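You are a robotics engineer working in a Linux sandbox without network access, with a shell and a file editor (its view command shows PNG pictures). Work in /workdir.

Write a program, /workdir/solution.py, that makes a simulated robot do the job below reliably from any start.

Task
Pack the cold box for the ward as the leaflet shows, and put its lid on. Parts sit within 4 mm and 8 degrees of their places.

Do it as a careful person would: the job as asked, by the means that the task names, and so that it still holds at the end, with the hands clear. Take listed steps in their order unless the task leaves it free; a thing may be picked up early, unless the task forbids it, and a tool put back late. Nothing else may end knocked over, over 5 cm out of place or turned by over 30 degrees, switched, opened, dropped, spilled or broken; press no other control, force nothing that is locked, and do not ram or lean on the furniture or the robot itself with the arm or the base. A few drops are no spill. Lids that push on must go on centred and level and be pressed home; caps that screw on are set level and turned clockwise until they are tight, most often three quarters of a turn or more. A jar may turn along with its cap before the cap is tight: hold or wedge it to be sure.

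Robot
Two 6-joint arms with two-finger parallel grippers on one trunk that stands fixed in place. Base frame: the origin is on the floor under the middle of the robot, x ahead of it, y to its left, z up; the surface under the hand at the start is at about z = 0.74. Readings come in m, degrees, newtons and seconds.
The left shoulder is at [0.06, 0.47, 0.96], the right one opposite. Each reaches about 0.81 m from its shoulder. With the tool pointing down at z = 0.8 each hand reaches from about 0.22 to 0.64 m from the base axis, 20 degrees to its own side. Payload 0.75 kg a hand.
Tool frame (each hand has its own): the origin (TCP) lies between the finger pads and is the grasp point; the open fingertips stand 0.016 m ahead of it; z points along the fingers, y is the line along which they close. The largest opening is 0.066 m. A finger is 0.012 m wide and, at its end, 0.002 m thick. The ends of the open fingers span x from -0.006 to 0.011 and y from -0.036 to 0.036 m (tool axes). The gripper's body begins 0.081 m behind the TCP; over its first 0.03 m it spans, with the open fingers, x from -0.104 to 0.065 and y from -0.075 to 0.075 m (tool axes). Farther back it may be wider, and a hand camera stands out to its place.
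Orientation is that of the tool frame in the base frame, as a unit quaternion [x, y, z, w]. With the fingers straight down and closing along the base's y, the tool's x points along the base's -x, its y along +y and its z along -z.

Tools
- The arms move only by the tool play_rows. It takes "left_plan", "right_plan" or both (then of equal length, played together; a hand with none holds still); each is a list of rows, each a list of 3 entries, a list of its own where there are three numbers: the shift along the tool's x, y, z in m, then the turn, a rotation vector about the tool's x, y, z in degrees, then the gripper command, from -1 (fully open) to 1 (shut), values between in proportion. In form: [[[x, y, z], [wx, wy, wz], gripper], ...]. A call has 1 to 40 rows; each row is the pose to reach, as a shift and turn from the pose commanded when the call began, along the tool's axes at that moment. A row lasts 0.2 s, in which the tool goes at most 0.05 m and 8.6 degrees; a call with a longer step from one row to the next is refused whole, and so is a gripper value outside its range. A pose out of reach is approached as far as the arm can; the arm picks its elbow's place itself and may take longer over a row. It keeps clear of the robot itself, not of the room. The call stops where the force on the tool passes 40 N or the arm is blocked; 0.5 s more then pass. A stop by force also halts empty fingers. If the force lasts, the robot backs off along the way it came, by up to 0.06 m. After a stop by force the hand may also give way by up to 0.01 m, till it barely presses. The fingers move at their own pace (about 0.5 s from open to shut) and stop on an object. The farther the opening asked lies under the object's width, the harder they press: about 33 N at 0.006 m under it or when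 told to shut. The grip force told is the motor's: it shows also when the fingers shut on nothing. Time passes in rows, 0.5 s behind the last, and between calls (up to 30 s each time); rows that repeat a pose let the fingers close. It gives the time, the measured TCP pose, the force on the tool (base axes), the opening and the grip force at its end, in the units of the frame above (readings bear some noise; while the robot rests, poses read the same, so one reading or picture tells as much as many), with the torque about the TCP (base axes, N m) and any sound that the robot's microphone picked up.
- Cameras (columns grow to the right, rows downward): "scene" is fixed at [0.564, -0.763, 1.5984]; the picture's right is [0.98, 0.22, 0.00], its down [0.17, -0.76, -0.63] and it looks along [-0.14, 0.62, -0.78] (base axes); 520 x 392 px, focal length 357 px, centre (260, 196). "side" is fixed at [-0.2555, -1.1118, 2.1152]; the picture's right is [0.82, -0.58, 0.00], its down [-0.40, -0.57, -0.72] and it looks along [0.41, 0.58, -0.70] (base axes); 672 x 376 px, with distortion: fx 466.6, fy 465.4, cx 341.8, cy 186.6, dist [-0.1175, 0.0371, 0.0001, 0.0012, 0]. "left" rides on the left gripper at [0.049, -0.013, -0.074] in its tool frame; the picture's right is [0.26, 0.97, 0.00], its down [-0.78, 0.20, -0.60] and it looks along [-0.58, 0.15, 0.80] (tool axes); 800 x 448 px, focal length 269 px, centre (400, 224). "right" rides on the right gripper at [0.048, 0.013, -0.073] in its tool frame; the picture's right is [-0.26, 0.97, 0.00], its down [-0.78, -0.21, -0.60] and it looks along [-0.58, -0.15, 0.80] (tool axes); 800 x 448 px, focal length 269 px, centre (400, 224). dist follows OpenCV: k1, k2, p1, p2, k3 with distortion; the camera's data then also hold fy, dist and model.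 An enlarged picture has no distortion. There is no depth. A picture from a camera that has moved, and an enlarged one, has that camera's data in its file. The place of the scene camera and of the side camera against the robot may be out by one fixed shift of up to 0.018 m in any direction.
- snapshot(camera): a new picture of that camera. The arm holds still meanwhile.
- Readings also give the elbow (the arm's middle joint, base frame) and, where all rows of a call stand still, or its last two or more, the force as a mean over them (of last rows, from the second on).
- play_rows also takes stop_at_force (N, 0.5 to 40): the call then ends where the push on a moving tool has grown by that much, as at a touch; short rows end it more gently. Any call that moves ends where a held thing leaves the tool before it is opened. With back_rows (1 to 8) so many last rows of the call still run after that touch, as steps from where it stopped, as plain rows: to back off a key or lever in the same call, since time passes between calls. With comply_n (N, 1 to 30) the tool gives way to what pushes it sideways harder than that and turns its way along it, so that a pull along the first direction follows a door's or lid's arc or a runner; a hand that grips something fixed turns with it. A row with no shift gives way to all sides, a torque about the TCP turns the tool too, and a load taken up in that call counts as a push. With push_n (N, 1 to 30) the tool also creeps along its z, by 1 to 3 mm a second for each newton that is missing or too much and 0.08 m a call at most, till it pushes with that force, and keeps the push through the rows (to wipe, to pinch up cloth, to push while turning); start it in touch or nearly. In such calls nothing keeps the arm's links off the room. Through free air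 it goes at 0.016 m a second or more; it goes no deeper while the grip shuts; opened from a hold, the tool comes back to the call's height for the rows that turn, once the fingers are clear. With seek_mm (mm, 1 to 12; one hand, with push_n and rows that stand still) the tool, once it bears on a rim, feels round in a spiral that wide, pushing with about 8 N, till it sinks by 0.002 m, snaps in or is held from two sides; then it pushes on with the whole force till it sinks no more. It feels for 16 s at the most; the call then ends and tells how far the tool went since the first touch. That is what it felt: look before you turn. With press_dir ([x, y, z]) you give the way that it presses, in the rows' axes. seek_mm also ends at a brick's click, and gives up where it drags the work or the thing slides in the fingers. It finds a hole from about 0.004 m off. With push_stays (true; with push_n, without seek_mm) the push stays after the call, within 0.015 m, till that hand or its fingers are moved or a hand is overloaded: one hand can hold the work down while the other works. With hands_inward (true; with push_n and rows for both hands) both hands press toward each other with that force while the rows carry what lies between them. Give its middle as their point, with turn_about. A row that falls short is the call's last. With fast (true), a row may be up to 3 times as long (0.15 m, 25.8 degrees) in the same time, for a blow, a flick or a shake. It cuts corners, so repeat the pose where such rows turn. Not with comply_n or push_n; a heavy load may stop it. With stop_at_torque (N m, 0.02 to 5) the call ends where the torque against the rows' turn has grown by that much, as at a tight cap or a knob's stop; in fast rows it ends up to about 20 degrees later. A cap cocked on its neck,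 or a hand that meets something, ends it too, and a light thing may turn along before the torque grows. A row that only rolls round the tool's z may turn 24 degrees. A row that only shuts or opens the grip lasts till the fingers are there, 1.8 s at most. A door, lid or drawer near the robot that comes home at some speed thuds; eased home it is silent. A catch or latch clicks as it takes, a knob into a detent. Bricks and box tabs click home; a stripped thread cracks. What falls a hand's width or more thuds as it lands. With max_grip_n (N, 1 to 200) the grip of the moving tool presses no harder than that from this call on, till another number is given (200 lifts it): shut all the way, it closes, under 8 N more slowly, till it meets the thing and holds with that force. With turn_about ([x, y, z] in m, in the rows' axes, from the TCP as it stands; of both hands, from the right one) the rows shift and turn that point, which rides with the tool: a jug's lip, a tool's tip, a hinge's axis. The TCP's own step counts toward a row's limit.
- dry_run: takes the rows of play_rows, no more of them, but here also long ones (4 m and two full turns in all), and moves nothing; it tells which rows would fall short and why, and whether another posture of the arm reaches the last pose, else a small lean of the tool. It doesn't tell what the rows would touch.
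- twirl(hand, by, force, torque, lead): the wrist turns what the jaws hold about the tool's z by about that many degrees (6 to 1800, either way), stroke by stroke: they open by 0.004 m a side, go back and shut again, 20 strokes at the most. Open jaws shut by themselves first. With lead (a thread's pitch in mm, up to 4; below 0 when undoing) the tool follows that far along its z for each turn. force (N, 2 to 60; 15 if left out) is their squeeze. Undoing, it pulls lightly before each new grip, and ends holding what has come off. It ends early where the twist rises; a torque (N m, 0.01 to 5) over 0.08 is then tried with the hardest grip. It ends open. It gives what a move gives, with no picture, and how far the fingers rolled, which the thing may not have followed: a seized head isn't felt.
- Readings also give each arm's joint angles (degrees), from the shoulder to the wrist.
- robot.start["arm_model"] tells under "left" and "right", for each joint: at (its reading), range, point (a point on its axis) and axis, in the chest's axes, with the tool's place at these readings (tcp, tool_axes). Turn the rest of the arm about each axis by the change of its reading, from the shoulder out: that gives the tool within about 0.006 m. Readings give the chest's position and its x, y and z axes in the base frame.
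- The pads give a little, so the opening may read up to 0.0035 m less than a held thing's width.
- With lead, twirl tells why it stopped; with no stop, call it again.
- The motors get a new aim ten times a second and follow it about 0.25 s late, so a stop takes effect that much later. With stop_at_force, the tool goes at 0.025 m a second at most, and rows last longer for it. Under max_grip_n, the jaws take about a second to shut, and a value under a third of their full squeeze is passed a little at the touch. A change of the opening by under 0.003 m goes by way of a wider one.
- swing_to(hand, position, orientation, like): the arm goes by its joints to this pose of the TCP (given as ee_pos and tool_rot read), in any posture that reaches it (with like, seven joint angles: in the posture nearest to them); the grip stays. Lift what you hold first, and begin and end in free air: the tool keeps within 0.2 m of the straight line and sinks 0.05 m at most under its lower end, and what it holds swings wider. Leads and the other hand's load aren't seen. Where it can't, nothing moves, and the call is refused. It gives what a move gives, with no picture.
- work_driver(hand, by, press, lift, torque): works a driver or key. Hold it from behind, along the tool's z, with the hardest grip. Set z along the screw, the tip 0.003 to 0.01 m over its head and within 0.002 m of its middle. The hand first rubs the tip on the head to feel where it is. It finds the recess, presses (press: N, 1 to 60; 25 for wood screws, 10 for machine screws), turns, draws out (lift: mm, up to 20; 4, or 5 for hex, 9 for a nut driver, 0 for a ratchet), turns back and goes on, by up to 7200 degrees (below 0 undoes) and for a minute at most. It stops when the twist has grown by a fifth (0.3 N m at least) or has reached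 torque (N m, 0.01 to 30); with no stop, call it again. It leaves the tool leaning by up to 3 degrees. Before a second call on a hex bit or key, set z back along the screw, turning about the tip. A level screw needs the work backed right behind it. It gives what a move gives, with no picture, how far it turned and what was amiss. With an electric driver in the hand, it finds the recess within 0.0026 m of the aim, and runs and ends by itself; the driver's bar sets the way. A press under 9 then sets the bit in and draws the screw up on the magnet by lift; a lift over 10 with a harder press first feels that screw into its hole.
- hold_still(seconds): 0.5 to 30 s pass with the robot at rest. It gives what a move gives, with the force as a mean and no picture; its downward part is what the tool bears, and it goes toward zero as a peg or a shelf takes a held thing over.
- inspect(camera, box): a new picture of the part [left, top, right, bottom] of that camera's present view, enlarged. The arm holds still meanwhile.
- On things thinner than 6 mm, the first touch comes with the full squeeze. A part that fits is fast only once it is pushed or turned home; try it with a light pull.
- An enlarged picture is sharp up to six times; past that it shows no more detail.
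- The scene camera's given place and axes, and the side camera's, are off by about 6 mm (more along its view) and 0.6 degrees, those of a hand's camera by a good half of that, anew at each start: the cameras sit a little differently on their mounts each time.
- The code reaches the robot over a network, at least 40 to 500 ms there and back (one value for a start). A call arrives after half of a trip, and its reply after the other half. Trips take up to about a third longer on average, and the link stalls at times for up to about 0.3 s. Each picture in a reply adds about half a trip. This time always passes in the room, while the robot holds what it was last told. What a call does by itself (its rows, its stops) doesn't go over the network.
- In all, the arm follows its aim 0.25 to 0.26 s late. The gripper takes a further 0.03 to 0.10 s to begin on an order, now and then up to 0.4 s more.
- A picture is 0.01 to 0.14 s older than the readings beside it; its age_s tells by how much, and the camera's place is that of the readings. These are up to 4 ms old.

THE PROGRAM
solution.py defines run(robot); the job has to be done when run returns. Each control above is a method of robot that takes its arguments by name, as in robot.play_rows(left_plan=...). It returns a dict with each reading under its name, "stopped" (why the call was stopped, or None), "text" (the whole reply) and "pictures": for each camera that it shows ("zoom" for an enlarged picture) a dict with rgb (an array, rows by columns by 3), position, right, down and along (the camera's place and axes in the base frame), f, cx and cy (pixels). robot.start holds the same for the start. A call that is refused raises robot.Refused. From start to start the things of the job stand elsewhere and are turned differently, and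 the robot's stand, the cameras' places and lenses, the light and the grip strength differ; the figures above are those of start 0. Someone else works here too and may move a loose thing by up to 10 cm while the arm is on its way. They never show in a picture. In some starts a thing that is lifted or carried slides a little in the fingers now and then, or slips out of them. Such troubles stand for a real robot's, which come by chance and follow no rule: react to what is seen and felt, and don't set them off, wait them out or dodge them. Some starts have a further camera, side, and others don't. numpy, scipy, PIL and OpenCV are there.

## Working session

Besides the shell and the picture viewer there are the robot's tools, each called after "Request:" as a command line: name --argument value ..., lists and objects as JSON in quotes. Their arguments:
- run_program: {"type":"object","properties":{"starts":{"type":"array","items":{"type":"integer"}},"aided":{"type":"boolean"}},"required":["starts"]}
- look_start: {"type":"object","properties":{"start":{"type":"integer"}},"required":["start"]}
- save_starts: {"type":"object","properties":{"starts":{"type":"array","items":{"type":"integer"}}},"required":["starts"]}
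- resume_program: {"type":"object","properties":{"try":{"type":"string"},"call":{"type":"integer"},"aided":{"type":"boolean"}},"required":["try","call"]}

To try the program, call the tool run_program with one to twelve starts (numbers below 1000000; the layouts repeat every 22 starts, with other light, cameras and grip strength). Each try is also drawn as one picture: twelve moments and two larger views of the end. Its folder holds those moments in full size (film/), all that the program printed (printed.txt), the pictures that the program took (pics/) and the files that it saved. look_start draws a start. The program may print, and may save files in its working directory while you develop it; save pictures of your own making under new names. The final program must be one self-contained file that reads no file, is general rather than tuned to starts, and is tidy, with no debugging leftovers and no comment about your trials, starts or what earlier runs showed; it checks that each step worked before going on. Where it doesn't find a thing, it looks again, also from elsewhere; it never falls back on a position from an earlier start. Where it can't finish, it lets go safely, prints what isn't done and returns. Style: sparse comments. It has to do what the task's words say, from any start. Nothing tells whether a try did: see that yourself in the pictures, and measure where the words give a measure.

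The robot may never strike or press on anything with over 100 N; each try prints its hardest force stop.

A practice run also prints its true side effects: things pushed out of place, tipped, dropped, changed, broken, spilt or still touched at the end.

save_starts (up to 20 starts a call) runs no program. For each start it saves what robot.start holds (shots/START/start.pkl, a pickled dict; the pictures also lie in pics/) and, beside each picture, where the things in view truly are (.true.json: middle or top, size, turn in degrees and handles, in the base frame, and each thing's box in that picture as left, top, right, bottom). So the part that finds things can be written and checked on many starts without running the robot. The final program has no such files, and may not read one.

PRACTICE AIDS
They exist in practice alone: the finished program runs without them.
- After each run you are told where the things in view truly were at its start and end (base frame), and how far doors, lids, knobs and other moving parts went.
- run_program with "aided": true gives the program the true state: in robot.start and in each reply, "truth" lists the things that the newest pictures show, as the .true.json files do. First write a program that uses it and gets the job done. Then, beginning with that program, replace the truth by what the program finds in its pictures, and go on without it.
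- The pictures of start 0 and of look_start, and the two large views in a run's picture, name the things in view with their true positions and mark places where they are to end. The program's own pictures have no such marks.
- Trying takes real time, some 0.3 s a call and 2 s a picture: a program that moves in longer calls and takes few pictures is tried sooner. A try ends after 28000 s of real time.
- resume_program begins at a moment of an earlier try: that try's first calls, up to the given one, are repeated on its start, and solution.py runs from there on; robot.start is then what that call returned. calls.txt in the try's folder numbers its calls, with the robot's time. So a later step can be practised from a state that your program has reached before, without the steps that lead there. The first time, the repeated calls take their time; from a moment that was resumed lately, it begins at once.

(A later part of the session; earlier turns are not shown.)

```bash
cd /workdir && cat src/c_parts.py src/e_scene.py
```

```text
# ---------------------------------------------------------------- the hand and the parts

DOWN = rot("y", 180)
PAD_X = 0.002
TIPS = np.array([(-0.0045, 0, 0.015), (0.0095, 0, 0.015)])
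BODY = [corners((-0.033, -0.077, -0.102), (0.033, 0.077, -0.074)),
        corners((0.03, -0.036, -0.115), (0.067, 0.036, -0.066)),
        corners((-0.104, -0.026, -0.138), (-0.033, 0.026, -0.092)),
        corners((-0.036, -0.036, -0.24), (0.036, 0.036, -0.1))]
BODY_POINTS = np.vstack([lattice(C, n) for C, n in zip(BODY, [(4, 9, 2), (3, 4, 3), (4, 3, 3), (3, 3, 5)])])
HAND_BALLS = [(0, 0, -0.01), (0, 0, -0.15), (0.045, 0, -0.09), (-0.078, 0, -0.115)] + [(0, y, z) for y in (-0.05, 0, 0.05) for z in (-0.05, -0.09)]
WEDGE = np.array([p for x0, x1 in ((-0.021, -0.001), (0.018, 0.0086)) for y0, y1 in ((0.003, -0.0008), (0.0235, 0.0006))
                  for p in ((x0, y0, -0.037), (x1, y1, 0.0145))])
KNUCKLE = corners((-0.027, 0.003, -0.078), (0.022, 0.0265, -0.036))
LUMP = np.array([(0.018 + x, y, z - 0.049) for x, z, _ in ring(0.0115, 0, 8) for y in (0.004, 0.0265)])
FINGER_POINTS = np.vstack([lattice(WEDGE, (4, 2, 9)), TIPS, TIPS - (0, 0, 0.004), lattice(KNUCKLE, (4, 3, 3)), LUMP])


def both_fingers(P, opening):
    return [(P + [0, opening / 2, 0]) * [1, side, 1] for side in (1, -1)]


HAND_CORNERS = np.vstack(BODY[:3] + both_fingers(TIPS, 0.066))


def finger_solids(opening):
    return [planes(P) for C in (WEDGE, KNUCKLE, LUMP) for P in both_fingers(C, opening)]


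def hand_points(opening):
    return np.vstack(both_fingers(FINGER_POINTS, opening) + [BODY_POINTS])


def fingertips(opening):
    edges = [Edge(P, "black", keep=lambda P, _: P[:, 2] > -0.012) for P in both_fingers(np.array(
        [(x, y, 0.014) for x in (-0.00095, 0.0086) for y in (-0.00075, 0.00045)]
        + [(-0.0124, 0.0022, -0.02), (0.0141, 0.0022, -0.02), (-0.015, 0.0161, -0.02), (0.0151, 0.0161, -0.02)]), opening)]
    return Shape(edges, [], (0, 0, 0))


class Kind(Shape):
    """A part's looks and bulk, and how it is held. Its frame has the origin in the middle of its foot."""

    def __init__(self, name, count, edges, slabs, markers, paint, turns, spots, lowest, pitches, lying=None):
        self.slabs = np.array([s + (0.0,) * (7 - len(s)) for s in slabs])
        outlines = [prism(*s, n=3) for s in self.slabs]
        self.points = np.unique(np.vstack(outlines).round(4), axis=0)
        self.foot = self.points[self.points[:, 2] == 0]
        self.height, self.radius = self.points[:, 2].max(), norm(self.points[:, :2], axis=1).max()
        self.skin = np.vstack([lattice(corners(P.min(0), P.max(0)), 2 + (np.ptp(P, axis=0) / 0.02).astype(int)) for P in outlines])
        super().__init__(edges, [planes(P) for P in outlines], (0, 0, 0.7 * self.height))
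        self.name, self.count, self.markers, self.paint, self.turns = name, count, markers.split(), paint, turns
        self.rests = [np.eye(4)] + ([] if lying is None else [lying @ pose((0, 0, -self.height / 2))])
        self.widths = np.array([width for _, width in spots])
        self.pitches, self.round = np.asarray(pitches, float), len(spots) > 16
        G = np.array([T for T, _ in spots])[:, None] @ DOWN @ rot("y", -self.pitches) @ pose((-PAD_X, 0, -0.005))
        lift = np.maximum(lowest - xf(G, TIPS)[..., 2].min(-1), 0) - 0.02 * (np.abs(self.pitches) > 110)
        way = np.where(np.abs(self.pitches[:, None]) < 40, G[..., :3, 2], UP)
        self.grasps = shifted(G, way * lift[..., None] / way[..., 2:])
        usable = [[distance(xf(g, hand_points(w + 0.012)), self.slabs).min() > 0.001 for g in row]
                  for row, w in zip(self.grasps, self.widths)]
        self.effort = np.where(usable, (G[..., 2, 1] / 0.09) ** 2, np.inf)

    def levelled(self, T):
        """The nearest pose in which the part rests on level ground."""
        up = T[2, :3]
        down = unit(up * [1, 1, 0]) if self.turns > 2 and abs(up[2]) < 0.7 else np.sign(up) * (np.abs(up) == np.abs(up).max())
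        return turned(T, self.centre, down, UP)

    def squared(self, hold, point):
        """A pose in the hand after the pads have centred the part at this point of it."""
        across = hold[1, :3]
        hold = turned(hold, point, unit(across * [1, 1, 0] if self.round else np.rint(across * [1, 1, 0])), np.array([0.0, 1, 0]))
        return shifted(hold, xf(hold, point) * [0, -1, 0])


def around(z, width, step):
    return [(at(0, 0, z, a), width) for a in range(0, 360, step)]


def outward(n=40):
    return ring(1.0, 0.0, n)


TILTS, ALL_TILTS = np.arange(-52.5, 53, 7.5), np.arange(-135, 136, 7.5)
RIM, FLOOR, RIBS, FOAM, SOCKET, PLUG = 0.1, 0.016, 0.068, 0.0298, 0.022, 0.008
HOLES, SLOT = [(0.03, 0.03), (-0.03, 0.03), (-0.03, -0.03)], (0.03, -0.03)
SHELL = np.vstack([subdivided(rounded(0.106, 0.076, 0.014, z))[0] for z in (0, RIM)])
PACK_BODY = filleted(0.0098, 0.057, 0, 0.0566, 0.005, 0.0046)
LOGGER_BODY = filleted(0.015, 0.006, 0, 0.06, 0.0029, 0.0022)
FOAM_BODY = prism(0.0625, 0.0585, 0, FOAM, 0.0078)
POST = np.vstack([drum(0.0079, FOAM, 0.0705), ring(0.0064, 0.072)])
PACK_CAP = np.vstack([drum(0.0084, 0.0566, 0.0715), ring(0.0074, 0.0725)])
VIAL_CAP = np.vstack([drum(0.011, 0.055, 0.0573), ring(0.0103, 0.058)])
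HANDLE = np.vstack([prism(0.0358, 0.0083, 0.0435, 0.0455), prism(0.0353, 0.0078, 0.045, 0.046),
                    prism(0.0342, 0.0065, 0.0222, 0.04)])


def clear_of_label(P, sight):
    """Seen along its wall, the edge of the label would pass for the wall's foot."""
    return (P[:, 2] > 0.002) | (P[:, 1] > -0.07) | (np.abs(sight[:, 1]) > 0.3)


def insert_edges(faint):
    return ([Edge(rounded(0.01924, 0.0086, 0.0024, 0.03, *SLOT), "yellow", None, UP, line=True),
             Edge(FOAM_BODY, "foam", extra=faint), Edge(POST, "white", "foam", extra=faint)]
            + [Edge(ring(0.016, FOAM, 40, *xy), "foam", "foam", UP, shade=-1, extra=faint) for xy in HOLES])


BOX = Kind(
    "cold box", 1,
    [Edge(SHELL, "blue", keep=clear_of_label), Edge(rounded(0.0921, 0.0622, 0.0002, RIM)[::-1], "blue", "grey", UP)],
    [(0.008, 0.062, 0, RIM, 0, x, 0) for x in (-0.098, 0.098)] + [(0.092, 0.008, 0, RIM, 0, 0, y) for y in (-0.068, 0.068)]
    + [(0.008, 0.008, 0, RIM, 0.008, x, y) for x in (-0.096, 0.096) for y in (-0.066, 0.066)] + [(0.09, 0.06, 0, FLOOR)],
    "blue", [(SHELL, 1), (rounded(0.092, 0.062, 0.001, RIM), 0)], 2,
    [(at(x, y, 0.086, a), 0.016) for x in (-0.04, 0, 0.04) for y in (-0.068, 0.068) for a in (0, 180)]
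    + [(at(x, 0, 0.086, a), 0.016) for x in (-0.098, 0.098) for a in (90, 270)], 0.076, np.arange(-30, 31, 7.5))
PACK = Kind(
    "cool pack", 2,
    [Edge(PACK_BODY, "glossy cyan", keep=lambda P, _: P[:, 2] > 0.045, glossy=True),
     Edge(PACK_BODY, "glossy cyan", keep=lambda P, _: P[:, 2] <= 0.045, glossy=True, extra=True),
     Edge(PACK_CAP, "grey", "glossy cyan|board", extra=True)]
    + [Edge(PACK_CAP, "grey", "grey", shade=s, extra=True) for s in (1, -1)],
    [(0.0099, 0.057, 0, 0.0566, 0.005), (0.0084, 0.0084, 0.0566, 0.074, 0.0084)],
    "cyan", [(PACK_BODY, 1), (PACK_CAP, 0)], 2, around(0.066, 0.0168, 15), 0.0585, np.arange(-90, 91, 7.5),
    pose((0, 0, 0.01)) @ rot("y", 90))
INSERT = Kind(
    "vial insert", 1, insert_edges(False),
    [(0.0625, 0.0585, 0, FOAM, 0.0078), (0.0079, 0.0079, FOAM, 0.072, 0.0079)],
    "dark foam", [(FOAM_BODY, 1), (POST, 0), (rounded(0.02, 0.012, 0.002, FOAM, 0.03, -0.034), 0)], 1,
    around(0.057, 0.0158, 15), 0.04, TILTS)
VIAL = Kind(
    "vial", 3,
    [Edge(VIAL_CAP, "orange"), Edge(ring(0.0151, 0.0262), "orange", "grey", outward(), extra=True),
     Edge(ring(0.0151, 0.0363)[::-1], "orange", "grey", outward()[::-1], extra=True)],
    [(0.015, 0.015, 0, 0.042, 0.015), (0.0103, 0.0103, 0.042, 0.058, 0.0103)],
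    "orange", [(drum(0.015, 0, 0.026), 0), (drum(0.015, 0.026, 0.036), 1), (drum(0.015, 0.036, 0.042), 0), (VIAL_CAP, 1)], 24,
    around(0.036, 0.03, 15), SOCKET + 0.003, ALL_TILTS, pose((0, 0, 0.015)) @ rot("y", 90))
LOGGER = Kind(
    "logger", 1, [Edge(LOGGER_BODY, "yellow")], [(0.015, 0.006, 0, 0.06, 0.0029)], "yellow", [(LOGGER_BODY, 1)], 2,
    [(at(0, 0, 0.046, a), 0.03 if a % 180 else 0.012) for a in range(0, 360, 90)], SOCKET + 0.008, ALL_TILTS,
    pose((0, 0, 0.006)) @ rot("x", -90))
LID = Kind(
    "lid", 1,
    [Edge(rounded(0.106, 0.076, 0.014, 0.0222), "white", None, UP, shade=1), Edge(HANDLE, "blue"),
     Edge(prism(0.106, 0.076, 0.0085, 0.0222, 0.014), "grey", "board|blue", extra=True)],
    [(0.106, 0.076, PLUG, 0.0222, 0.014), (0.0342, 0.0065, 0.0222, 0.046), (0.088, 0.058, 0, PLUG)],
    "blue", [(HANDLE, 1)], 2, [(T @ rot("x", a), w) for T, w in around(0.035, 0.014, 180) for a in (0, -7, 7, -14, 14)], 0.026, np.arange(-37.5, 38, 7.5))
PACKED_INSERT = Shape(insert_edges(True), INSERT.solids, INSERT.centre)
KINDS = [BOX, LID, INSERT, PACK, VIAL, LOGGER]
TOPS = {PACK: ("glossy cyan", lattice(corners((-0.004, -0.048, 0.0566), (0.004, 0.048, 0.0566)), (2, 12, 1))),
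        VIAL: ("orange", ring(0.007, 0.058, 12)), LOGGER: ("yellow", lattice(corners((-0.011, -0.003, 0.06), (0.011, 0.003, 0.06)), (6, 2, 1)))}


class Part:
    def __init__(self, kind, T):
        self.kind, self.T = kind, T
        self.seat = self.in_box = self.seen = None
        self.misses = np.zeros(kind.effort.shape)

    @property
    def centre(self):
        return xf(self.T, (0, 0, self.kind.height / 2))

    def solids(self, grow=0.0):
        return moved(self.T, self.kind.solids, grow)


# ---------------------------------------------------------------- finding parts

def in_work_area(P):
    return (P[..., 0] > 0.2) & (P[..., 0] < 0.8) & (np.abs(P[..., 1]) < 0.8)


def open_pixels(view, z, others):
    """Where the picture shows the work area at this height with nothing known in front of it."""
    w, h = view.size // 5
    uv = (np.stack(np.meshgrid(np.arange(w), np.arange(h)), -1).reshape(-1, 2) + 0.5) * view.size / (w, h) - 0.5
    P = view.on_plane(uv, z)
    ok = in_work_area(P)
    ok[ok] = ~hidden(view.eye, P[ok], view.blockers + list(others))
    return cv2.resize(ok.reshape(h, w).astype(np.float32), tuple(view.size), interpolation=cv2.INTER_LINEAR) > 0.9


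def match(view, kind, signed, poses):
    """Slides each pose till its painted silhouette covers the kind's colour; gives (score, pose), best first."""
    uv = np.vstack([view.project(xf(T, P)) for T in poses[::2] for P, _ in kind.paint])
    middle, half = (uv.min(0) + uv.max(0)) / 2, min(np.ptp(uv, axis=0).max() / 2, 500)
    k = min(1.0, 20 / half)
    n, slide = int(2 * half * k) + 10, int(0.7 * half * k) + 2
    origin = middle * k - n / 2
    small = cv2.resize(signed, None, fx=k, fy=k, interpolation=cv2.INTER_AREA)
    shift = np.c_[np.eye(2), slide - origin - (k - 1) / 2]
    window = cv2.warpAffine(small, shift, (n + 2 * slide,) * 2)
    out = []
    for T in poses:
        paint = np.zeros((n, n), np.uint8)
        for P, value in kind.paint[::1 if xf(inv(T), view.eye)[2] > 0.03 else -1]:
            outline = np.clip(view.project(xf(T, P)) * k - origin, -500, 500)
            cv2.fillConvexPoly(paint, cv2.convexHull((outline * 16).astype(np.int32)), value, shift=4)
        template = 2.0 * paint.astype(np.float32) - cv2.dilate(paint, np.ones((7, 7)))
        scores = cv2.matchTemplate(window, template, cv2.TM_CCORR) / max(np.abs(template).sum(), 1)
        _, score, _, place = cv2.minMaxLoc(scores)
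        c = xf(T, kind.centre)
        out.append((score, shifted(T, view.on_plane(view.project(c) + (np.array(place) - slide) / k, c[2]) - c)))
    return sorted(out, key=lambda x: -x[0])


def blobs(view, kind, others, z):
    """Patches of a kind's colour that are about its size: where they are, and a map that is positive on them."""
    free = open_pixels(view, z - 0.01, others)
    size = np.prod(np.sort(np.ptp(next(P for P, value in kind.paint if value), axis=0))[1:])
    for marker in kind.markers:
        signed = (2 * view.colour(marker) - 1) * free
        mask = cv2.morphologyEx((signed > 0).astype(np.uint8), cv2.MORPH_CLOSE, np.ones((3, 3)))
        _, _, stats, centres = cv2.connectedComponentsWithStats(mask)
        for i in 1 + np.argsort(-stats[1:, 4])[:10]:
            p = view.on_plane(centres[i], z)
            if stats[i, 4] >= 25 and 0.08 < stats[i, 4] * (view.depth(p) / view.f) ** 2 / size < 6:
                yield p, signed


def spot(view, kind, others=(), level=TABLE + 0.003, tilt=2.5):
    """Fits of the parts of one kind that a picture shows, apart from the solids known."""
    info, found = spread(0.02, 0.002 * tilt, tilt, 10), []
    for p, signed in blobs(view, kind, others, level + kind.height / 2):
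        if any(norm(xf(F.T, kind.centre) - p) < kind.radius + 0.02 for F in found):
            continue
        for _ in range(3 if kind is BOX else 1):
            poses = [at(p[0], p[1], level, yaw) @ rest for rest in kind.rests
                     for yaw in range(0, 360 // (kind.turns if rest is kind.rests[0] else 1), 15)]
            guesses = match(view, kind, signed, poses)
            p = guesses[0][1][:3, 3]
        tried, fits = [], []
        for score, T in guesses:
            if score > max(0.25, guesses[0][0] - 0.2) and len(tried) < 4 and all(gap(T, U)[1] > 40 for U in tried):
                tried.append(T)
                fits.append(fit([view], kind, T, info, others, 0.003 + 0.15 * kind.radius))
        fits = [F for F in fits if F.good(0.55, 8 + kind.radius * view.f / view.depth(p) / 3)]
        if fits:
            found.append(max(fits, key=lambda F: F.merit))
    return found


# ---------------------------------------------------------------- what stands where

INSERT_PLAY = np.array([0.0025, 0.002])
CELL = 0.01
CELLS = np.stack(np.meshgrid(np.arange(0.15, 0.8, CELL), np.arange(-0.7, 0.7, CELL), [TABLE], indexing="ij"), -1)[:, :, 0]


def average(poses, weights):
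    w = np.divide(weights, np.sum(weights))
    return pose(w @ np.array(poses)[:, :3, 3], Rotation.from_matrix(np.array(poses)[:, :3, :3]).mean(w).as_matrix())


class Scene:
    def __init__(self, arms):
        self.arms, self.parts, self.box = arms, [], None
        self.calibration = Calibration(arms)
        self.bare, self.box_info = np.zeros(CELLS.shape[:2]), 0

    def of(self, kind):
        return [p for p in self.parts if p.kind is kind]

    def standing(self, without=()):
        return [p for p in self.parts if p not in without and all(p is not a.held for a in self.arms)]

    def solids(self, without=(), grow=0.0):
        return [S for p in self.standing(without) for S in p.solids(grow)]

    def find_box(self, views):
        found = [(v, F) for v in views for F in spot(v, BOX, level=TABLE, tilt=6)]
        groups = [[(v, G) for v, G in found if gap(F.T, G.T)[0] < 0.08] for _, F in found]
        group = max(groups, key=lambda g: sum(F.count * F.share for _, F in g), default=[])
        if len(group) < 2:
            return
        self.calibration.box_moved()
        for view, F in sorted(group, key=lambda x: -x[1].count):
            self.calibration.add(view, F)
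        for view in views:
            view.arm.place(view)
            F = fit([view], BOX, self.calibration.box, spread(0.02, 0.02, 3, 3), doubt=0.025)
            if F.good(0.6, 90):
                self.calibration.add(view, F)
        for view in views:
            view.arm.place(view)
        self.box = Part(BOX, self.calibration.box)
        self.parts = [self.box] + [p for p in self.parts if p.kind is not BOX]

    def label_side(self, views):
        """Positive where the box's label is on its -y side, negative where on the other."""
        P = np.array([(x, -0.076, z) for x in np.linspace(-0.05, 0.05, 11) for z in np.linspace(0.037, 0.068, 5)])
        votes = 0.0
        for view in views:
            for side in (1, -1):
                W = xf(self.box.T, P * [1, side, 1])
                facing = unit(view.eye - W) @ self.box.T[:3, 1] * -side
                ok = view.sees(W, self.solids([self.box])) & (facing > 0.25)
                if ok.sum() > 15:
                    blue = sample(view.colour("blue"), view.project(W[ok])) > 0.3
                    votes += side * (facing[ok] * (1 - 2 * blue)).sum() / len(P)
        return votes

    def support(self, kind, T, views, others):
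        """How well the pictures bear out a part at this pose, and the pose that they suggest."""
        score, poses, weights = 0.0, [], []
        for view in views:
            if view.sees(xf(T, [kind.centre]), others)[0] or kind.radius > 0.05 and view.inside(xf(T, kind.centre)):
                F = fit([view], kind, T, spread(0.01, 0.003, 2.5, 6), others, 0.009)
                score += F.count * (1 - 0.5 / max(F.share, 0.25))
                if F.good(0.5, 10):
                    poses.append(F.T)
                    weights.append(F.merit / view.depth(xf(T, kind.centre)) ** 2)
        return (score, average(poses, weights)) if poses else (0.0, T)

    def levels(self):
        """Heights other than the table's on which a dropped part may have come to rest."""
        packed = any(p.seat is not None for p in self.of(INSERT))
        tops = [p.T[2, 3] + FOAM for p in self.of(INSERT) + self.of(LID) if p.seat is None][:1]
        return [TABLE + FLOOR + FOAM * packed, TABLE + RIM - 0.004] + tops

    def search(self, kind, views, loads=(), levels=()):
        """Adds the missing parts of a kind that the pictures show."""
        others, guesses = self.solids() + list(loads), []

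        def possible(T):
            skin = xf(T, kind.skin)
            near = clearance(skin, self.standing())
            return near > -0.009 and (skin[:, 2].min() < TABLE + 0.02 or near < 0.008)

        found = [F for v in views for z in [TABLE + 0.003, *levels] for F in spot(v, kind, others, z) if possible(F.T)]
        for F in sorted(found, key=lambda F: -F.merit):
            if sum(gap(F.T, T)[0] < 0.012 and F.T[:3, 2] @ T[:3, 2] > 0.9 for T in guesses) < 2:
                guesses.append(F.T)
        for score, T in sorted((self.support(kind, T, views, others) for T in guesses), key=lambda x: -x[0]):
            part = Part(kind, T)
            apart = all(norm(part.centre - p.centre) > 0.028 for p in self.of(kind))
            if score > 4 + 200 * kind.radius and apart and len(self.of(kind)) < kind.count:
                self.parts.append(part)

    def put_box(self, T):
        self.box.T = T
        for part in self.parts:
            if part.seat is not None:
                part.T = T @ part.in_box

    def see_box(self, view, loads, doubt):
        """Refits the box, also if it has been moved, and learns from it."""
        box, others, last = self.box, self.solids([self.box]) + loads, self.box.seen
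        if last is not None and last.arm is view.arm and np.abs(last.q - view.q).max() < 15:
            F = fit([view], BOX, box.T, spread(0.002, 0.002, 0.7, 0.7), others, 0.007)
            if F.good(0.8, 15) or F.total < 25:
                return self.adopt_box(view, F, F.good(0.8, 15))
        old = BOX.levelled(box.T)
        old[2, 3] = TABLE
        info = spread(doubt, 0.3 * doubt, 70 * doubt, 200 * doubt)
        F = fit([view], BOX, old, info, others, doubt)
        if F.share < 0.7 and F.total > 60:
            fits = [fit([view], BOX, shifted(old, d), info, others, 0.025) for d in ring(0.025, 0, 6)]
            if not any(G.good(0.8, 80) for G in fits):
                fits += spot(view, BOX, loads, TABLE)
            F = max(fits + [F], key=lambda F: F.merit)
            F.T = F.T @ rot("z", 180 * (F.T[:3, 0] @ old[:3, 0] < 0))
        self.adopt_box(view, F, F.good(0.7, 60) or F.good(0.85, 30) and gap(F.T, old)[0] < 0.01)

    def adopt_box(self, view, F, good):
        if DEBUG: DEBUG("box", view.arm, view, F)
        self.box_info = F.info * good
        if good:
            if gap(F.T, self.box.T)[0] > 0.012:
                self.calibration.box_moved()
            relative = inv(view.T) @ F.T
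            if F.count > 120:
                self.calibration.add(view, F)
                view.arm.place(view)
            self.put_box(view.T @ relative)
            self.box.seen = view

    def blur(self, point):
        """How loosely the last picture fixed the box's place at a point, in m."""
        J = np.hstack([np.eye(3), np.cross(np.eye(3), point - xf(self.box.T, BOX.centre)).T])[:2]
        return np.sqrt(np.linalg.eigvalsh(J @ np.linalg.inv(self.box_info + spread(0.004, 0.002, 0.7, 0.7)) @ J.T).max())

    def see_insert(self, part, view, loads):
        """Refits the packed insert; what exceeds its play in the box is put down to the box."""
        flat = self.box.T @ at(*part.in_box[:2, 3], FLOOR, yaw_of(part.in_box))
        info, others = spread(0.002, 0.0012, 0.6, 1.5), self.solids([part]) + loads
        F = max((fit([view], PACKED_INSERT, T, info, others, 0.007) for T in (flat, self.box.T @ part.seat.place)), key=lambda F: F.merit)
        if DEBUG: DEBUG("part", view.arm, view, F, part)
        if F.good(0.75, 40):
            seen = inv(self.box.T) @ F.T
            off = xf(seen, (0, 0, FOAM))[:2]
            within = np.clip(off, -INSERT_PLAY, INSERT_PLAY)
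            part.in_box = at(*within, FLOOR, np.clip(yaw_of(seen), -2, 2))
            self.put_box(self.box.T @ at(*(off - within), 0))

    def see_packed(self, part, view, loads):
        """Refits a part in its seat, without taking for granted that it sits well."""
        flat = self.box.T @ at(*part.in_box[:2, 3], part.seat.place[2, 3], yaw_of(part.in_box))
        F = fit([view], part.kind, flat, spread(0.004, 0.003, 3, 4), self.solids([part]) + loads, 0.007)
        if DEBUG: DEBUG("part", view.arm, view, F, part)
        if F.good(0.6, 14 + 400 * part.kind.radius):
            part.T, part.in_box, part.seen = F.T, inv(self.box.T) @ F.T, view
        return F.good(0.6, 14 + 400 * part.kind.radius)

    def shows_top(self, part, view):
        """Whether a picture has a small part's colour where its top should be."""
        if part.kind not in TOPS:
            return False
        colour, P = TOPS[part.kind]
        P = xf(part.T, P)
        P = P[view.sees(P, self.solids(grow=-0.001) + self.loads(view))]
        return len(P) > 7 and (sample(view.colour(colour), view.project(P)) > 0.3).mean() > 0.75

    def see_part(self, part, view, loads):
        """Refits a loose part, also if it has been moved."""
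        kind, others = part.kind, self.solids([part]) + loads
        rest, tilt = kind.levelled(part.T), 3 if kind.radius > 0.06 else 1.2
        if gap(rest, part.T)[1] > 9:
            rest, tilt = part.T, 5
        F = fit([view], kind, part.T, spread(0.008, 0.004, tilt, 8), others, 0.011, rest)
        if DEBUG: DEBUG("part", view.arm, view, F, part)
        if F.good(0.52 if gap(F.T, part.T)[0] < 0.005 else 0.65, 12 + 300 * kind.radius):
            part.T, part.seen = F.T, view
        elif F.total > 25 and F.share < 0.4:
            self.parts.remove(part)
            self.search(kind, [view], loads)
            if len(self.of(kind)) < kind.count:
                self.parts.append(part)

    def loads(self, view):
        """What the hands put between a camera and the scene."""
        solids = [S for a in self.arms if a.held for S in moved(a.tool @ a.hold, a.held.kind.solids, 0.004)]
        return solids + [S for a in self.arms if a is not view.arm for S in a.solids(0.01)]

    def update(self, view, doubt=0.012):
        """Brings the box and the parts near a camera up to date."""
        loads = self.loads(view)
        if norm(self.box.centre - view.eye) < 0.45:
            self.see_box(view, loads, doubt)
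        for part in sorted(self.standing([self.box]), key=lambda p: norm(p.centre - view.eye)):
            if norm(part.centre - view.eye) < 0.3 and view.inside(part.centre):
                if part.seat is None:
                    self.see_part(part, view, loads)
                elif part.kind is INSERT:
                    self.see_insert(part, view, loads)
        if not any(a.held for a in self.arms):
            self.map_ground(view)

    def map_ground(self, view):
        """Gathers where the table is bare, and where the boards and its near edge are."""
        P = CELLS.reshape(-1, 3)
        ok = view.inside(P) & (norm(P - view.eye, axis=1) < 0.65)
        ok[ok] = view.sees(P[ok], self.solids(grow=0.008))
        if ok.any():
            rgb = sample(view.smooth, view.project(P[ok]))
            taken = (view.likeness(rgb, "board") > 0.15) | (P[ok, 0] < 0.25) & (rgb.max(1) < 0.45 * view.white[2])
            self.bare[ok.reshape(self.bare.shape)] += (1 - 2.5 * taken) / norm(P[ok] - view.eye, axis=1) ** 2

    def room(self, least):
        """A function that tells how far points are from ground not known to be bare."""
        far = cv2.distanceTransform((self.bare > least).astype(np.uint8), cv2.DIST_L2, 5) * CELL

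        def lookup(P):
            i = np.clip(np.rint((P - CELLS[0, 0])[..., :2] / CELL).astype(int), 0, np.subtract(far.shape, 1))
            return far[i[..., 0], i[..., 1]]
        return lookup
```

```bash
cd /workdir && cat src/d_arm.py
```

```text
# ---------------------------------------------------------------- the arms

UPPER, FOREARM, HAND = np.array([0.06, 0.0, 0.3]), 0.3, 0.1998
BEND = np.degrees(np.arctan2(UPPER[0], UPPER[2]))
JOINTS = "zyyzyz"
LONGEST = 0.602
PLATE = (0.157, 0.82)

# What may differ between the read and the true arm: joint zeros, give under load, and the hand's seat.
DOUBTS = np.array([0.7, 1.0, 1.0, 3.0, 3.0, 3.0] + [1.0, 1.0, 1.5, 1.5] + [0.004] * 3 + [0.008] * 3)

# How far a held part may have slid and swung, where the search for it begins, and the trust in what it finds.
LOAD_DOUBTS = [(0.0008, 0.5, 0.004, [0], 1.0), (0.002, 1.5, 0.007, [0], 0.9), (0.008, 10, 0.014, [0, -12, 12, -27, 27], 0.7)]


class Stuck(Exception):
    pass


class Slipped(Exception):
    pass


def links(shoulder, q):
    """Frames behind each joint, and the tool's."""
    T, out = pose(shoulder), []
    for i, step in enumerate([(0, 0, 0), UPPER, (0, 0, 0), (0, 0, FOREARM), (0, 0, 0), (0, 0, HAND)]):
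        T = T @ rot(JOINTS[i], q[..., i])
        out.append(T)
        T = T @ pose(step)
    return out + [T]


def joints(shoulder, T):
    """Joint angles for tool poses, drawn in where they lie too far out, and how far that is."""
    w = T[..., :3, 3] - HAND * T[..., :3, 2] - shoulder
    r, z, a = np.hypot(w[..., 0], w[..., 1]), w[..., 2], norm(UPPER)
    short = np.maximum(r - np.sqrt(np.maximum(LONGEST ** 2 - z * z, 0.01)), 0)
    r = r - short
    e = np.arccos(np.clip((r * r + z * z - a * a - FOREARM ** 2) / (2 * a * FOREARM), -1, 1))
    lean = np.arctan2(r, z) - np.arctan2(FOREARM * np.sin(e), a + FOREARM * np.cos(e))
    turn, lean, e = np.degrees([np.arctan2(w[..., 1], w[..., 0]), lean, e])
    M = rot("y", -lean - e) @ rot("z", -turn) @ T
    wrist = np.degrees([np.arctan2(M[..., 1, 2], M[..., 0, 2]), np.arccos(np.clip(M[..., 2, 2], -1, 1)),
                        np.arctan2(M[..., 2, 1], -M[..., 2, 0])])
    return np.stack([turn, lean - BEND, e + BEND, *wrist], -1), short


def strain(q, short):
    """How awkward postures are; infinite where they will not do."""
    lean, elbow, roll, pitch, spin = q[..., 1], q[..., 2], np.abs(q[..., 3]), q[..., 4], np.abs(q[..., 5])
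    cost = ((np.maximum(55 - elbow, 0) / 18) ** 2 + (np.maximum(42 - pitch, 0) / 14) ** 2 + (roll / 70) ** 2
            + (spin / 200) ** 2 + (np.maximum(spin - 145, 0) / 15) ** 2 + (np.maximum(pitch - 105, 0) / 10) ** 2
            + (np.maximum(lean - 60, 0) / 4) ** 2)
    fine = ((short == 0) & (np.abs(q[..., 0]) < 115) & (lean < 67) & (elbow < 141) & (roll < 130)
            & (pitch > 14) & (pitch < 120) & (spin < 166))
    return np.where(fine, cost, np.inf)


def off_plate(T):
    """How far the hand keeps from the front and top of the robot's own base plate."""
    return norm(np.maximum(xf(T, HAND_CORNERS)[..., ::2] - PLATE, 0), axis=-1).min(-1)


def loads(q):
    """Gravity's lever on shoulder, elbow, forearm and wrist, about 1 at the most."""
    s1, s2 = np.sin(np.radians(q[..., 1] + BEND)), np.sin(np.radians(q[..., 1] + q[..., 2]))
    c2, (_, _, _, s3, s4, _), (_, _, _, c3, c4, _) = (np.cos(np.radians(q[..., 1] + q[..., 2])),
                                                     np.moveaxis(np.sin(np.radians(q)), -1, 0), np.moveaxis(np.cos(np.radians(q)), -1, 0))
    out = s2 * c4 + c2 * c3 * s4
    return np.stack([0.62 * s1 + 0.42 * s2 + 0.07 * out, 0.9 * s2 + 0.15 * out, -s2 * s3 * s4, s2 * c3 * c4 + c2 * s4], -1)


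def ease(n):
    t = np.arange(1, n + 1) / n
    return t * t * (3 - 2 * t)


class Arm:
    def __init__(self, robot, side):
        start = robot.start
        self.robot, self.side, self.sign = robot, side, 1 if side == "left" else -1
        self.shoulder = np.add(start["chest position"], start["arm_model"][side]["point"][1])
        self.errors = np.zeros(len(DOUBTS))
        self.held = self.hold = self.hold_seen = self.pinch = None
        self.read(start)
        self.aperture = self.opening
        self.given_mount = inv(self.nominal(self.q)) @ camera_pose(start["pictures"][side])
        self.mount = self.given_mount
        self.lens = View(start["pictures"][side])
        self.home = self.solve(self.station(0.34, 0.5, 1.02, -90, -10))[0]
        self.play = np.zeros(6)
        self.aim = self.nominal(self.order(self.q, self.play))

    def nominal(self, q):
        return links(self.shoulder, q)[-1]

    def station(self, x, y, z, yaw, pitch):
        """A tool pose given for the left arm, mirrored for the right."""
        return at(x, y * self.sign, z, yaw * self.sign) @ DOWN @ rot("y", -pitch)

    def body(self, q=None):
        """Centres of balls of about 0.03 m that fill the forearm and the hand."""
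        frames = links(self.shoulder, self.q if q is None else q)
        forearm = [(0, 0, z) for z in np.arange(0, FOREARM + 0.01, 0.05)]
        return np.concatenate([xf(frames[2], forearm), xf(frames[-1], HAND_BALLS)], -2)

    def read(self, reply):
        T = pose(reply[self.side + "_ee_pos"], Rotation.from_quat(reply[self.side + "_tool_rot"]).as_matrix())
        self.settle(T)
        self.opening = reply[self.side + "_grip_width"]

    def settle(self, T):
        q, short = joints(self.shoulder, T)
        self.q, self.overreach = q, T[:3, 3] - self.nominal(q)[:3, 3]

    def flex(self, q):
        out = self.errors[:6] + 0 * q
        out[..., 1:5] += self.errors[6:10] * loads(q)
        return out

    @property
    def seat(self):
        return pose(self.errors[10:13], expm(self.errors[13:16]))

    def true(self, q):
        return self.nominal(q + self.flex(q)) @ self.seat

    @property
    def tool(self):
        return shifted(self.true(self.q), self.overreach)

    def solve(self, T):
        """Joint readings at which the tool truly has these poses, and by how much they are out of reach."""
        bent, short = joints(self.shoulder, T @ inv(self.seat))
        return bent - self.flex(bent - self.flex(bent)), short

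    def strain(self, T):
        room = off_plate(T)
        return np.where(room < 0.032, np.inf, strain(*self.solve(T)) + (np.maximum(0.055 - room, 0) / 0.015) ** 2)

    def friction(self, q):
        """Sag and dead band of each joint, in degrees."""
        load = loads(q)[..., :1]
        return load * [0, 1.45, 0, 0, 0, 0] + [0, 0, 0.45, 0, 0, 0], load * [0, 0.9, 0, 0, 0, 0] + [0.19, 0, 0.29, 0.05, 0.04, 0.13]

    def order(self, q, play):
        sag, band = self.friction(q)
        return q - sag + band * play

    def send(self, poses, **options):
        D = inv(self.aim) @ np.array(poses)
        turns = Rotation.from_matrix(D[:, :3, :3]).as_rotvec(degrees=True)
        grip = float(np.clip(1 - self.aperture / 0.033, -1, 1))
        rows = [[d[:3, 3].tolist(), w.tolist(), grip] for d, w in zip(D, turns)]
        reply = self.robot.play_rows(**{self.side + "_plan": rows}, **options)
        self.read(reply)
        self.aim = poses[-1]
        if reply["stopped"] or options:
            self.forget_aim()
        if self.held is not None and self.aperture == 0 and self.opening < 0.005:
            raise Slipped
        return reply

    def forget_aim(self):
        self.play = np.zeros(6)
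        self.aim = self.nominal(self.order(self.q, self.play))

    def follow(self, path, touching=False):
        """Goes through these joint readings, leading each joint by its dead band. False if stopped on the way."""
        before, last, play, poses = self.q, self.q, self.play, [self.aim]
        for q in path:
            play = np.clip(play + (q - last) / 0.08, -1, 1)
            T, last, A = self.nominal(self.order(q, play)), q, poses[-1]
            n = int(max(np.divide(gap(A, T), (0.048, 8.3)))) + 1
            poses += [blend(A, T, (k + 1) / n) for k in range(n)]
        poses = poses[1:]
        while poses:
            n = next((k for k, T in enumerate(poses[:40]) if gap(T, self.aim)[1] > 170), 40)
            if self.send(poses[:n])["stopped"]:
                return False
            poses = poses[n:]
        self.play = play
        if not touching:
            sag, band = self.friction(self.q)
            left = np.clip((self.order(last, play) - self.q + sag) / band, -1, 1)
            self.play = np.where(((self.q - before) * play > 0.3) & (np.abs(play) == 1), play, left)
            self.aim = self.nominal(self.order(self.q, self.play))
        return True

    def line(self, goal, step=0.012, touching=False, lead=1.0):
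        """A straight line of the true tool, at about this many m a row; all but the height is done after a share lead of it."""
        start = self.tool
        t = ease(int(max(np.divide(gap(start, goal), (step, 250 * step)))) + 2)
        poses = np.array([blend(start, goal, min(s / lead, 1)) for s in t])
        poses[:, 2, 3] = start[2, 3] + t * (goal[2, 3] - start[2, 3])
        return self.trace(poses, touching)

    def trace(self, poses, touching=False):
        return self.follow(np.unwrap(np.vstack([self.q, self.solve(poses)[0]]), period=360, axis=0)[1:], touching)

    def relax(self):
        """Takes the command back to where the arm has come to rest, so that it no longer presses."""
        A, B = self.aim, self.nominal(self.order(self.q, 0))
        n = int(max(np.divide(gap(A, B), (0.01, 4)))) + 1
        self.send([blend(A, B, t) for t in ease(n)])
        self.forget_aim()

    def press(self, force, seconds, **options):
        down = inv(self.nominal(self.q))[:3, :3] @ -UP
        return self.send([self.aim] * int(5 * seconds), push_n=force, press_dir=down.tolist(), **options)

    def reach(self, goal, within=0.001, step=0.012, tries=3, point=(0, 0, 0)):
        """Like line, with corrections till a point on the tool is where it should be."""
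        for _ in range(tries):
            if not self.line(goal, step):
                return False
            if norm((xf(self.tool, point) - xf(goal, point)) * [1, 1, 0.5]) < within:
                break
        return True

    def swing(self, stations):
        """Goes by the joints through these postures."""
        Q = np.vstack([self.q, stations])
        fine = np.vstack([a + np.linspace(0, 1, 12, endpoint=False)[:, None] * (b - a) for a, b in zip(Q, Q[1:])] + [Q[-1]])
        T = self.nominal(fine)
        steps = [max(np.divide(gap(A, B), (0.042, 7.6))) for A, B in zip(T, T[1:])]
        run = np.concatenate([[0], np.cumsum(np.maximum(steps, np.abs(np.diff(fine, axis=0)).max(1) / 12) + 1e-9)])
        n = int(run[-1]) + 4
        speed = np.cumsum(np.minimum(np.minimum(np.arange(1, n + 1) / 2, (np.arange(n, 0, -1) / 4) ** 1.5), 1))
        return self.follow(np.stack([np.interp(speed / speed[-1] * run[-1], run, x) for x in fine.T], 1))

    def grip(self, aperture):
        self.aperture = float(np.clip(aperture, 0, 0.066))
        self.send([self.aim] * 3)

    def solids(self, grow=0.0):
        return moved(self.tool, finger_solids(self.opening) + [planes(C) for C in BODY], grow)

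    def picture(self):
        pic = self.robot.snapshot(camera=self.side)["pictures"][self.side]
        self.settle(camera_pose(pic) @ inv(self.given_mount))
        view = View(pic, self.tool @ self.mount)
        view.arm, view.q, view.opening = self, self.q, self.opening
        self.place(view)
        return view

    def would_see(self, q, points, solids):
        self.lens.q, self.lens.opening = q, self.opening
        self.place(self.lens)
        load = [] if self.held is None else moved(self.true(q) @ self.hold, self.held.kind.solids, 0.004)
        return self.lens.sees(points, solids + load)

    def place(self, view):
        """Sets a picture's pose by the present calibration."""
        T = self.true(view.q)
        view.T, view.blockers = T @ self.mount, moved(T, finger_solids(view.opening), 0.002)

    def see_load(self, view, others):
        """Measures how the held part sits in the hand; False if the picture does not show it there."""
        kind, tool = self.held.kind, self.true(view.q)
        T = tool @ self.hold
        pinch, axes = xf(T, self.pinch), np.array([np.cross(tool[:3, 1], T[:3, 2]), tool[:3, 1], T[:3, 2]])
        lever = np.kron(np.eye(2), axes)
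        lever[:3, 3:] = np.cross(pinch - xf(T, kind.centre), axes)
        best, most = None, 0
        for slide, swing, doubt, starts, trust in LOAD_DOUBTS[not self.hold_seen:]:
            doubts = [slide, 0.0006, slide, *np.radians([0.8, swing, 2 * swing if kind.round else 0.8])]
            info = lever.T @ np.diag(1 / np.square(doubts)) @ lever
            for angle in starts:
                swung = pose(pinch, expm(np.radians(angle) * axes[1])) @ pose(-pinch) @ T
                F = fit([view], kind, swung, info, others, doubt)
                pierced = distance(xf(inv(F.T) @ tool, hand_points(view.opening + 0.004)), kind.slabs).min() < -0.003
                if best is None or trust * F.merit > most and not pierced:
                    best, most = F, trust * F.merit
            if best.share > 0.8 or best.total < 20:
                break
        if DEBUG: DEBUG("load", self, view, best)
        if best.good(0.6, 15):
            self.hold, self.hold_seen = inv(tool) @ best.T, True
        return best.good(0.6, 15) or best.total < 20

    def find_fingers(self, views):
        """Corrects the camera's mount by where its pictures show the fingertips."""
        seen = [View({"rgb": v.rgb, "f": v.f, "cx": v.c[0] + 0.5, "cy": v.c[1] + 0.5}, self.given_mount) for v in views]
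        tips, info = fingertips(views[0].opening), spread(0.006, 0.006, 0.2, 0.2)
        for far in (0.008, 0.015):
            guesses = [fit(seen[:2], tips, pose(d), info, doubt=0.005, prior=np.eye(4))
                       for d in itertools.product((-far, 0, far), (-far, 0, far), (-0.6 * far, 0.6 * far))]
            F = fit(seen, tips, max(guesses, key=lambda F: F.merit).T, info, doubt=0.002, prior=np.eye(4))
            if DEBUG: DEBUG("fingers", F.count, F.share, F.T[:3, 3])
            if F.good(0.5, 40):
                self.mount = inv(F.T) @ self.given_mount
            if F.good(0.7, 40):
                return


class Calibration:
    """Learns the arms' errors from pictures of the box, which stands level on the table."""

    def __init__(self, arms):
        self.arms, self.places, self.sightings = arms, [], []
        self.box_moved()

    def box_moved(self):
        self.fresh = True

    @property
    def box(self):
        x, y, yaw = self.places[-1]
        return at(x, y, TABLE, np.degrees(yaw))

    def add(self, view, F):
        if self.fresh:
            self.places.append(np.array([*F.T[:2, 3], np.radians(yaw_of(F.T))]))
            self.fresh = False
        k = len(self.places) - 1
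        if any(s[0] is view.arm and s[2] == k and np.abs(s[1] - view.q).max() < 7 for s in self.sightings):
            return
        lever = np.eye(6)
        lever[:3, 3:] = np.cross(np.eye(3), view.eye - xf(F.T, BOX.centre)).T
        doubt = lever @ np.linalg.inv(F.info + spread(1, 1, 90, 90)) @ lever.T + np.linalg.inv(spread(0.0012, 0.0012, 0.3, 0.3))
        turn = 180 * (abs(wrap(yaw_of(F.T) - np.degrees(self.places[k][2]))) > 90)
        self.sightings.append((view.arm, view.q, k, rot("z", turn) @ inv(F.T) @ view.T, np.linalg.inv(np.linalg.cholesky(doubt))))
        self.solve()

    def solve(self):
        m = len(DOUBTS)
        weights = np.concatenate([1 / DOUBTS ** 2] * 2 + [np.full(3 * len(self.places), 1e-3)])
        for step in range(4):
            H = np.diag(weights)
            g = -weights * np.concatenate([a.errors for a in self.arms] + [np.zeros(3 * len(self.places))])
            for arm, q, k, camera, whiten in self.sightings:
                frames = np.array(links(arm.shoulder, q + arm.flex(q)))
                tool, (x, y, yaw) = frames[-1] @ arm.seat, self.places[k]
                model, seen = tool @ arm.mount, at(x, y, TABLE, np.degrees(yaw)) @ camera
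                p, R = model[:3, 3], tool[:3, :3].T
                axes = np.array([T[:3, "xyz".index(a)] for T, a in zip(frames, JOINTS)])
                own = np.radians(np.hstack([np.cross(axes, p - frames[:6, :3, 3]), axes]))
                own = np.vstack([own, own[1:5] * loads(q)[:, None], np.hstack([R, 0 * R]), np.hstack([np.cross(R, p - tool[:3, 3]), R])])
                J, i = np.zeros((6, len(H))), m * self.arms.index(arm)
                J[:, i:i + m] = own.T
                J[:, 2 * m + 3 * k:2 * m + 3 * k + 3] = -np.array([[1, 0, 0, 0, 0, 0], [0, 1, 0, 0, 0, 0], [y - p[1], p[0] - x, 0, 0, 0, 1]]).T
                J, r = whiten @ J, whiten @ np.concatenate([seen[:3, 3] - p, logm(seen[:3, :3] @ model[:3, :3].T)])
                w = 1 / (1 + r @ r / 20) if step else 1.0
                H, g = H + w * J.T @ J, g + w * J.T @ r
            d = np.linalg.solve(H, g)
            for i, arm in enumerate(self.arms):
                arm.errors = arm.errors + d[m * i:m * i + m]
            self.places = list(np.array(self.places) + d[2 * m:].reshape(-1, 3))
```

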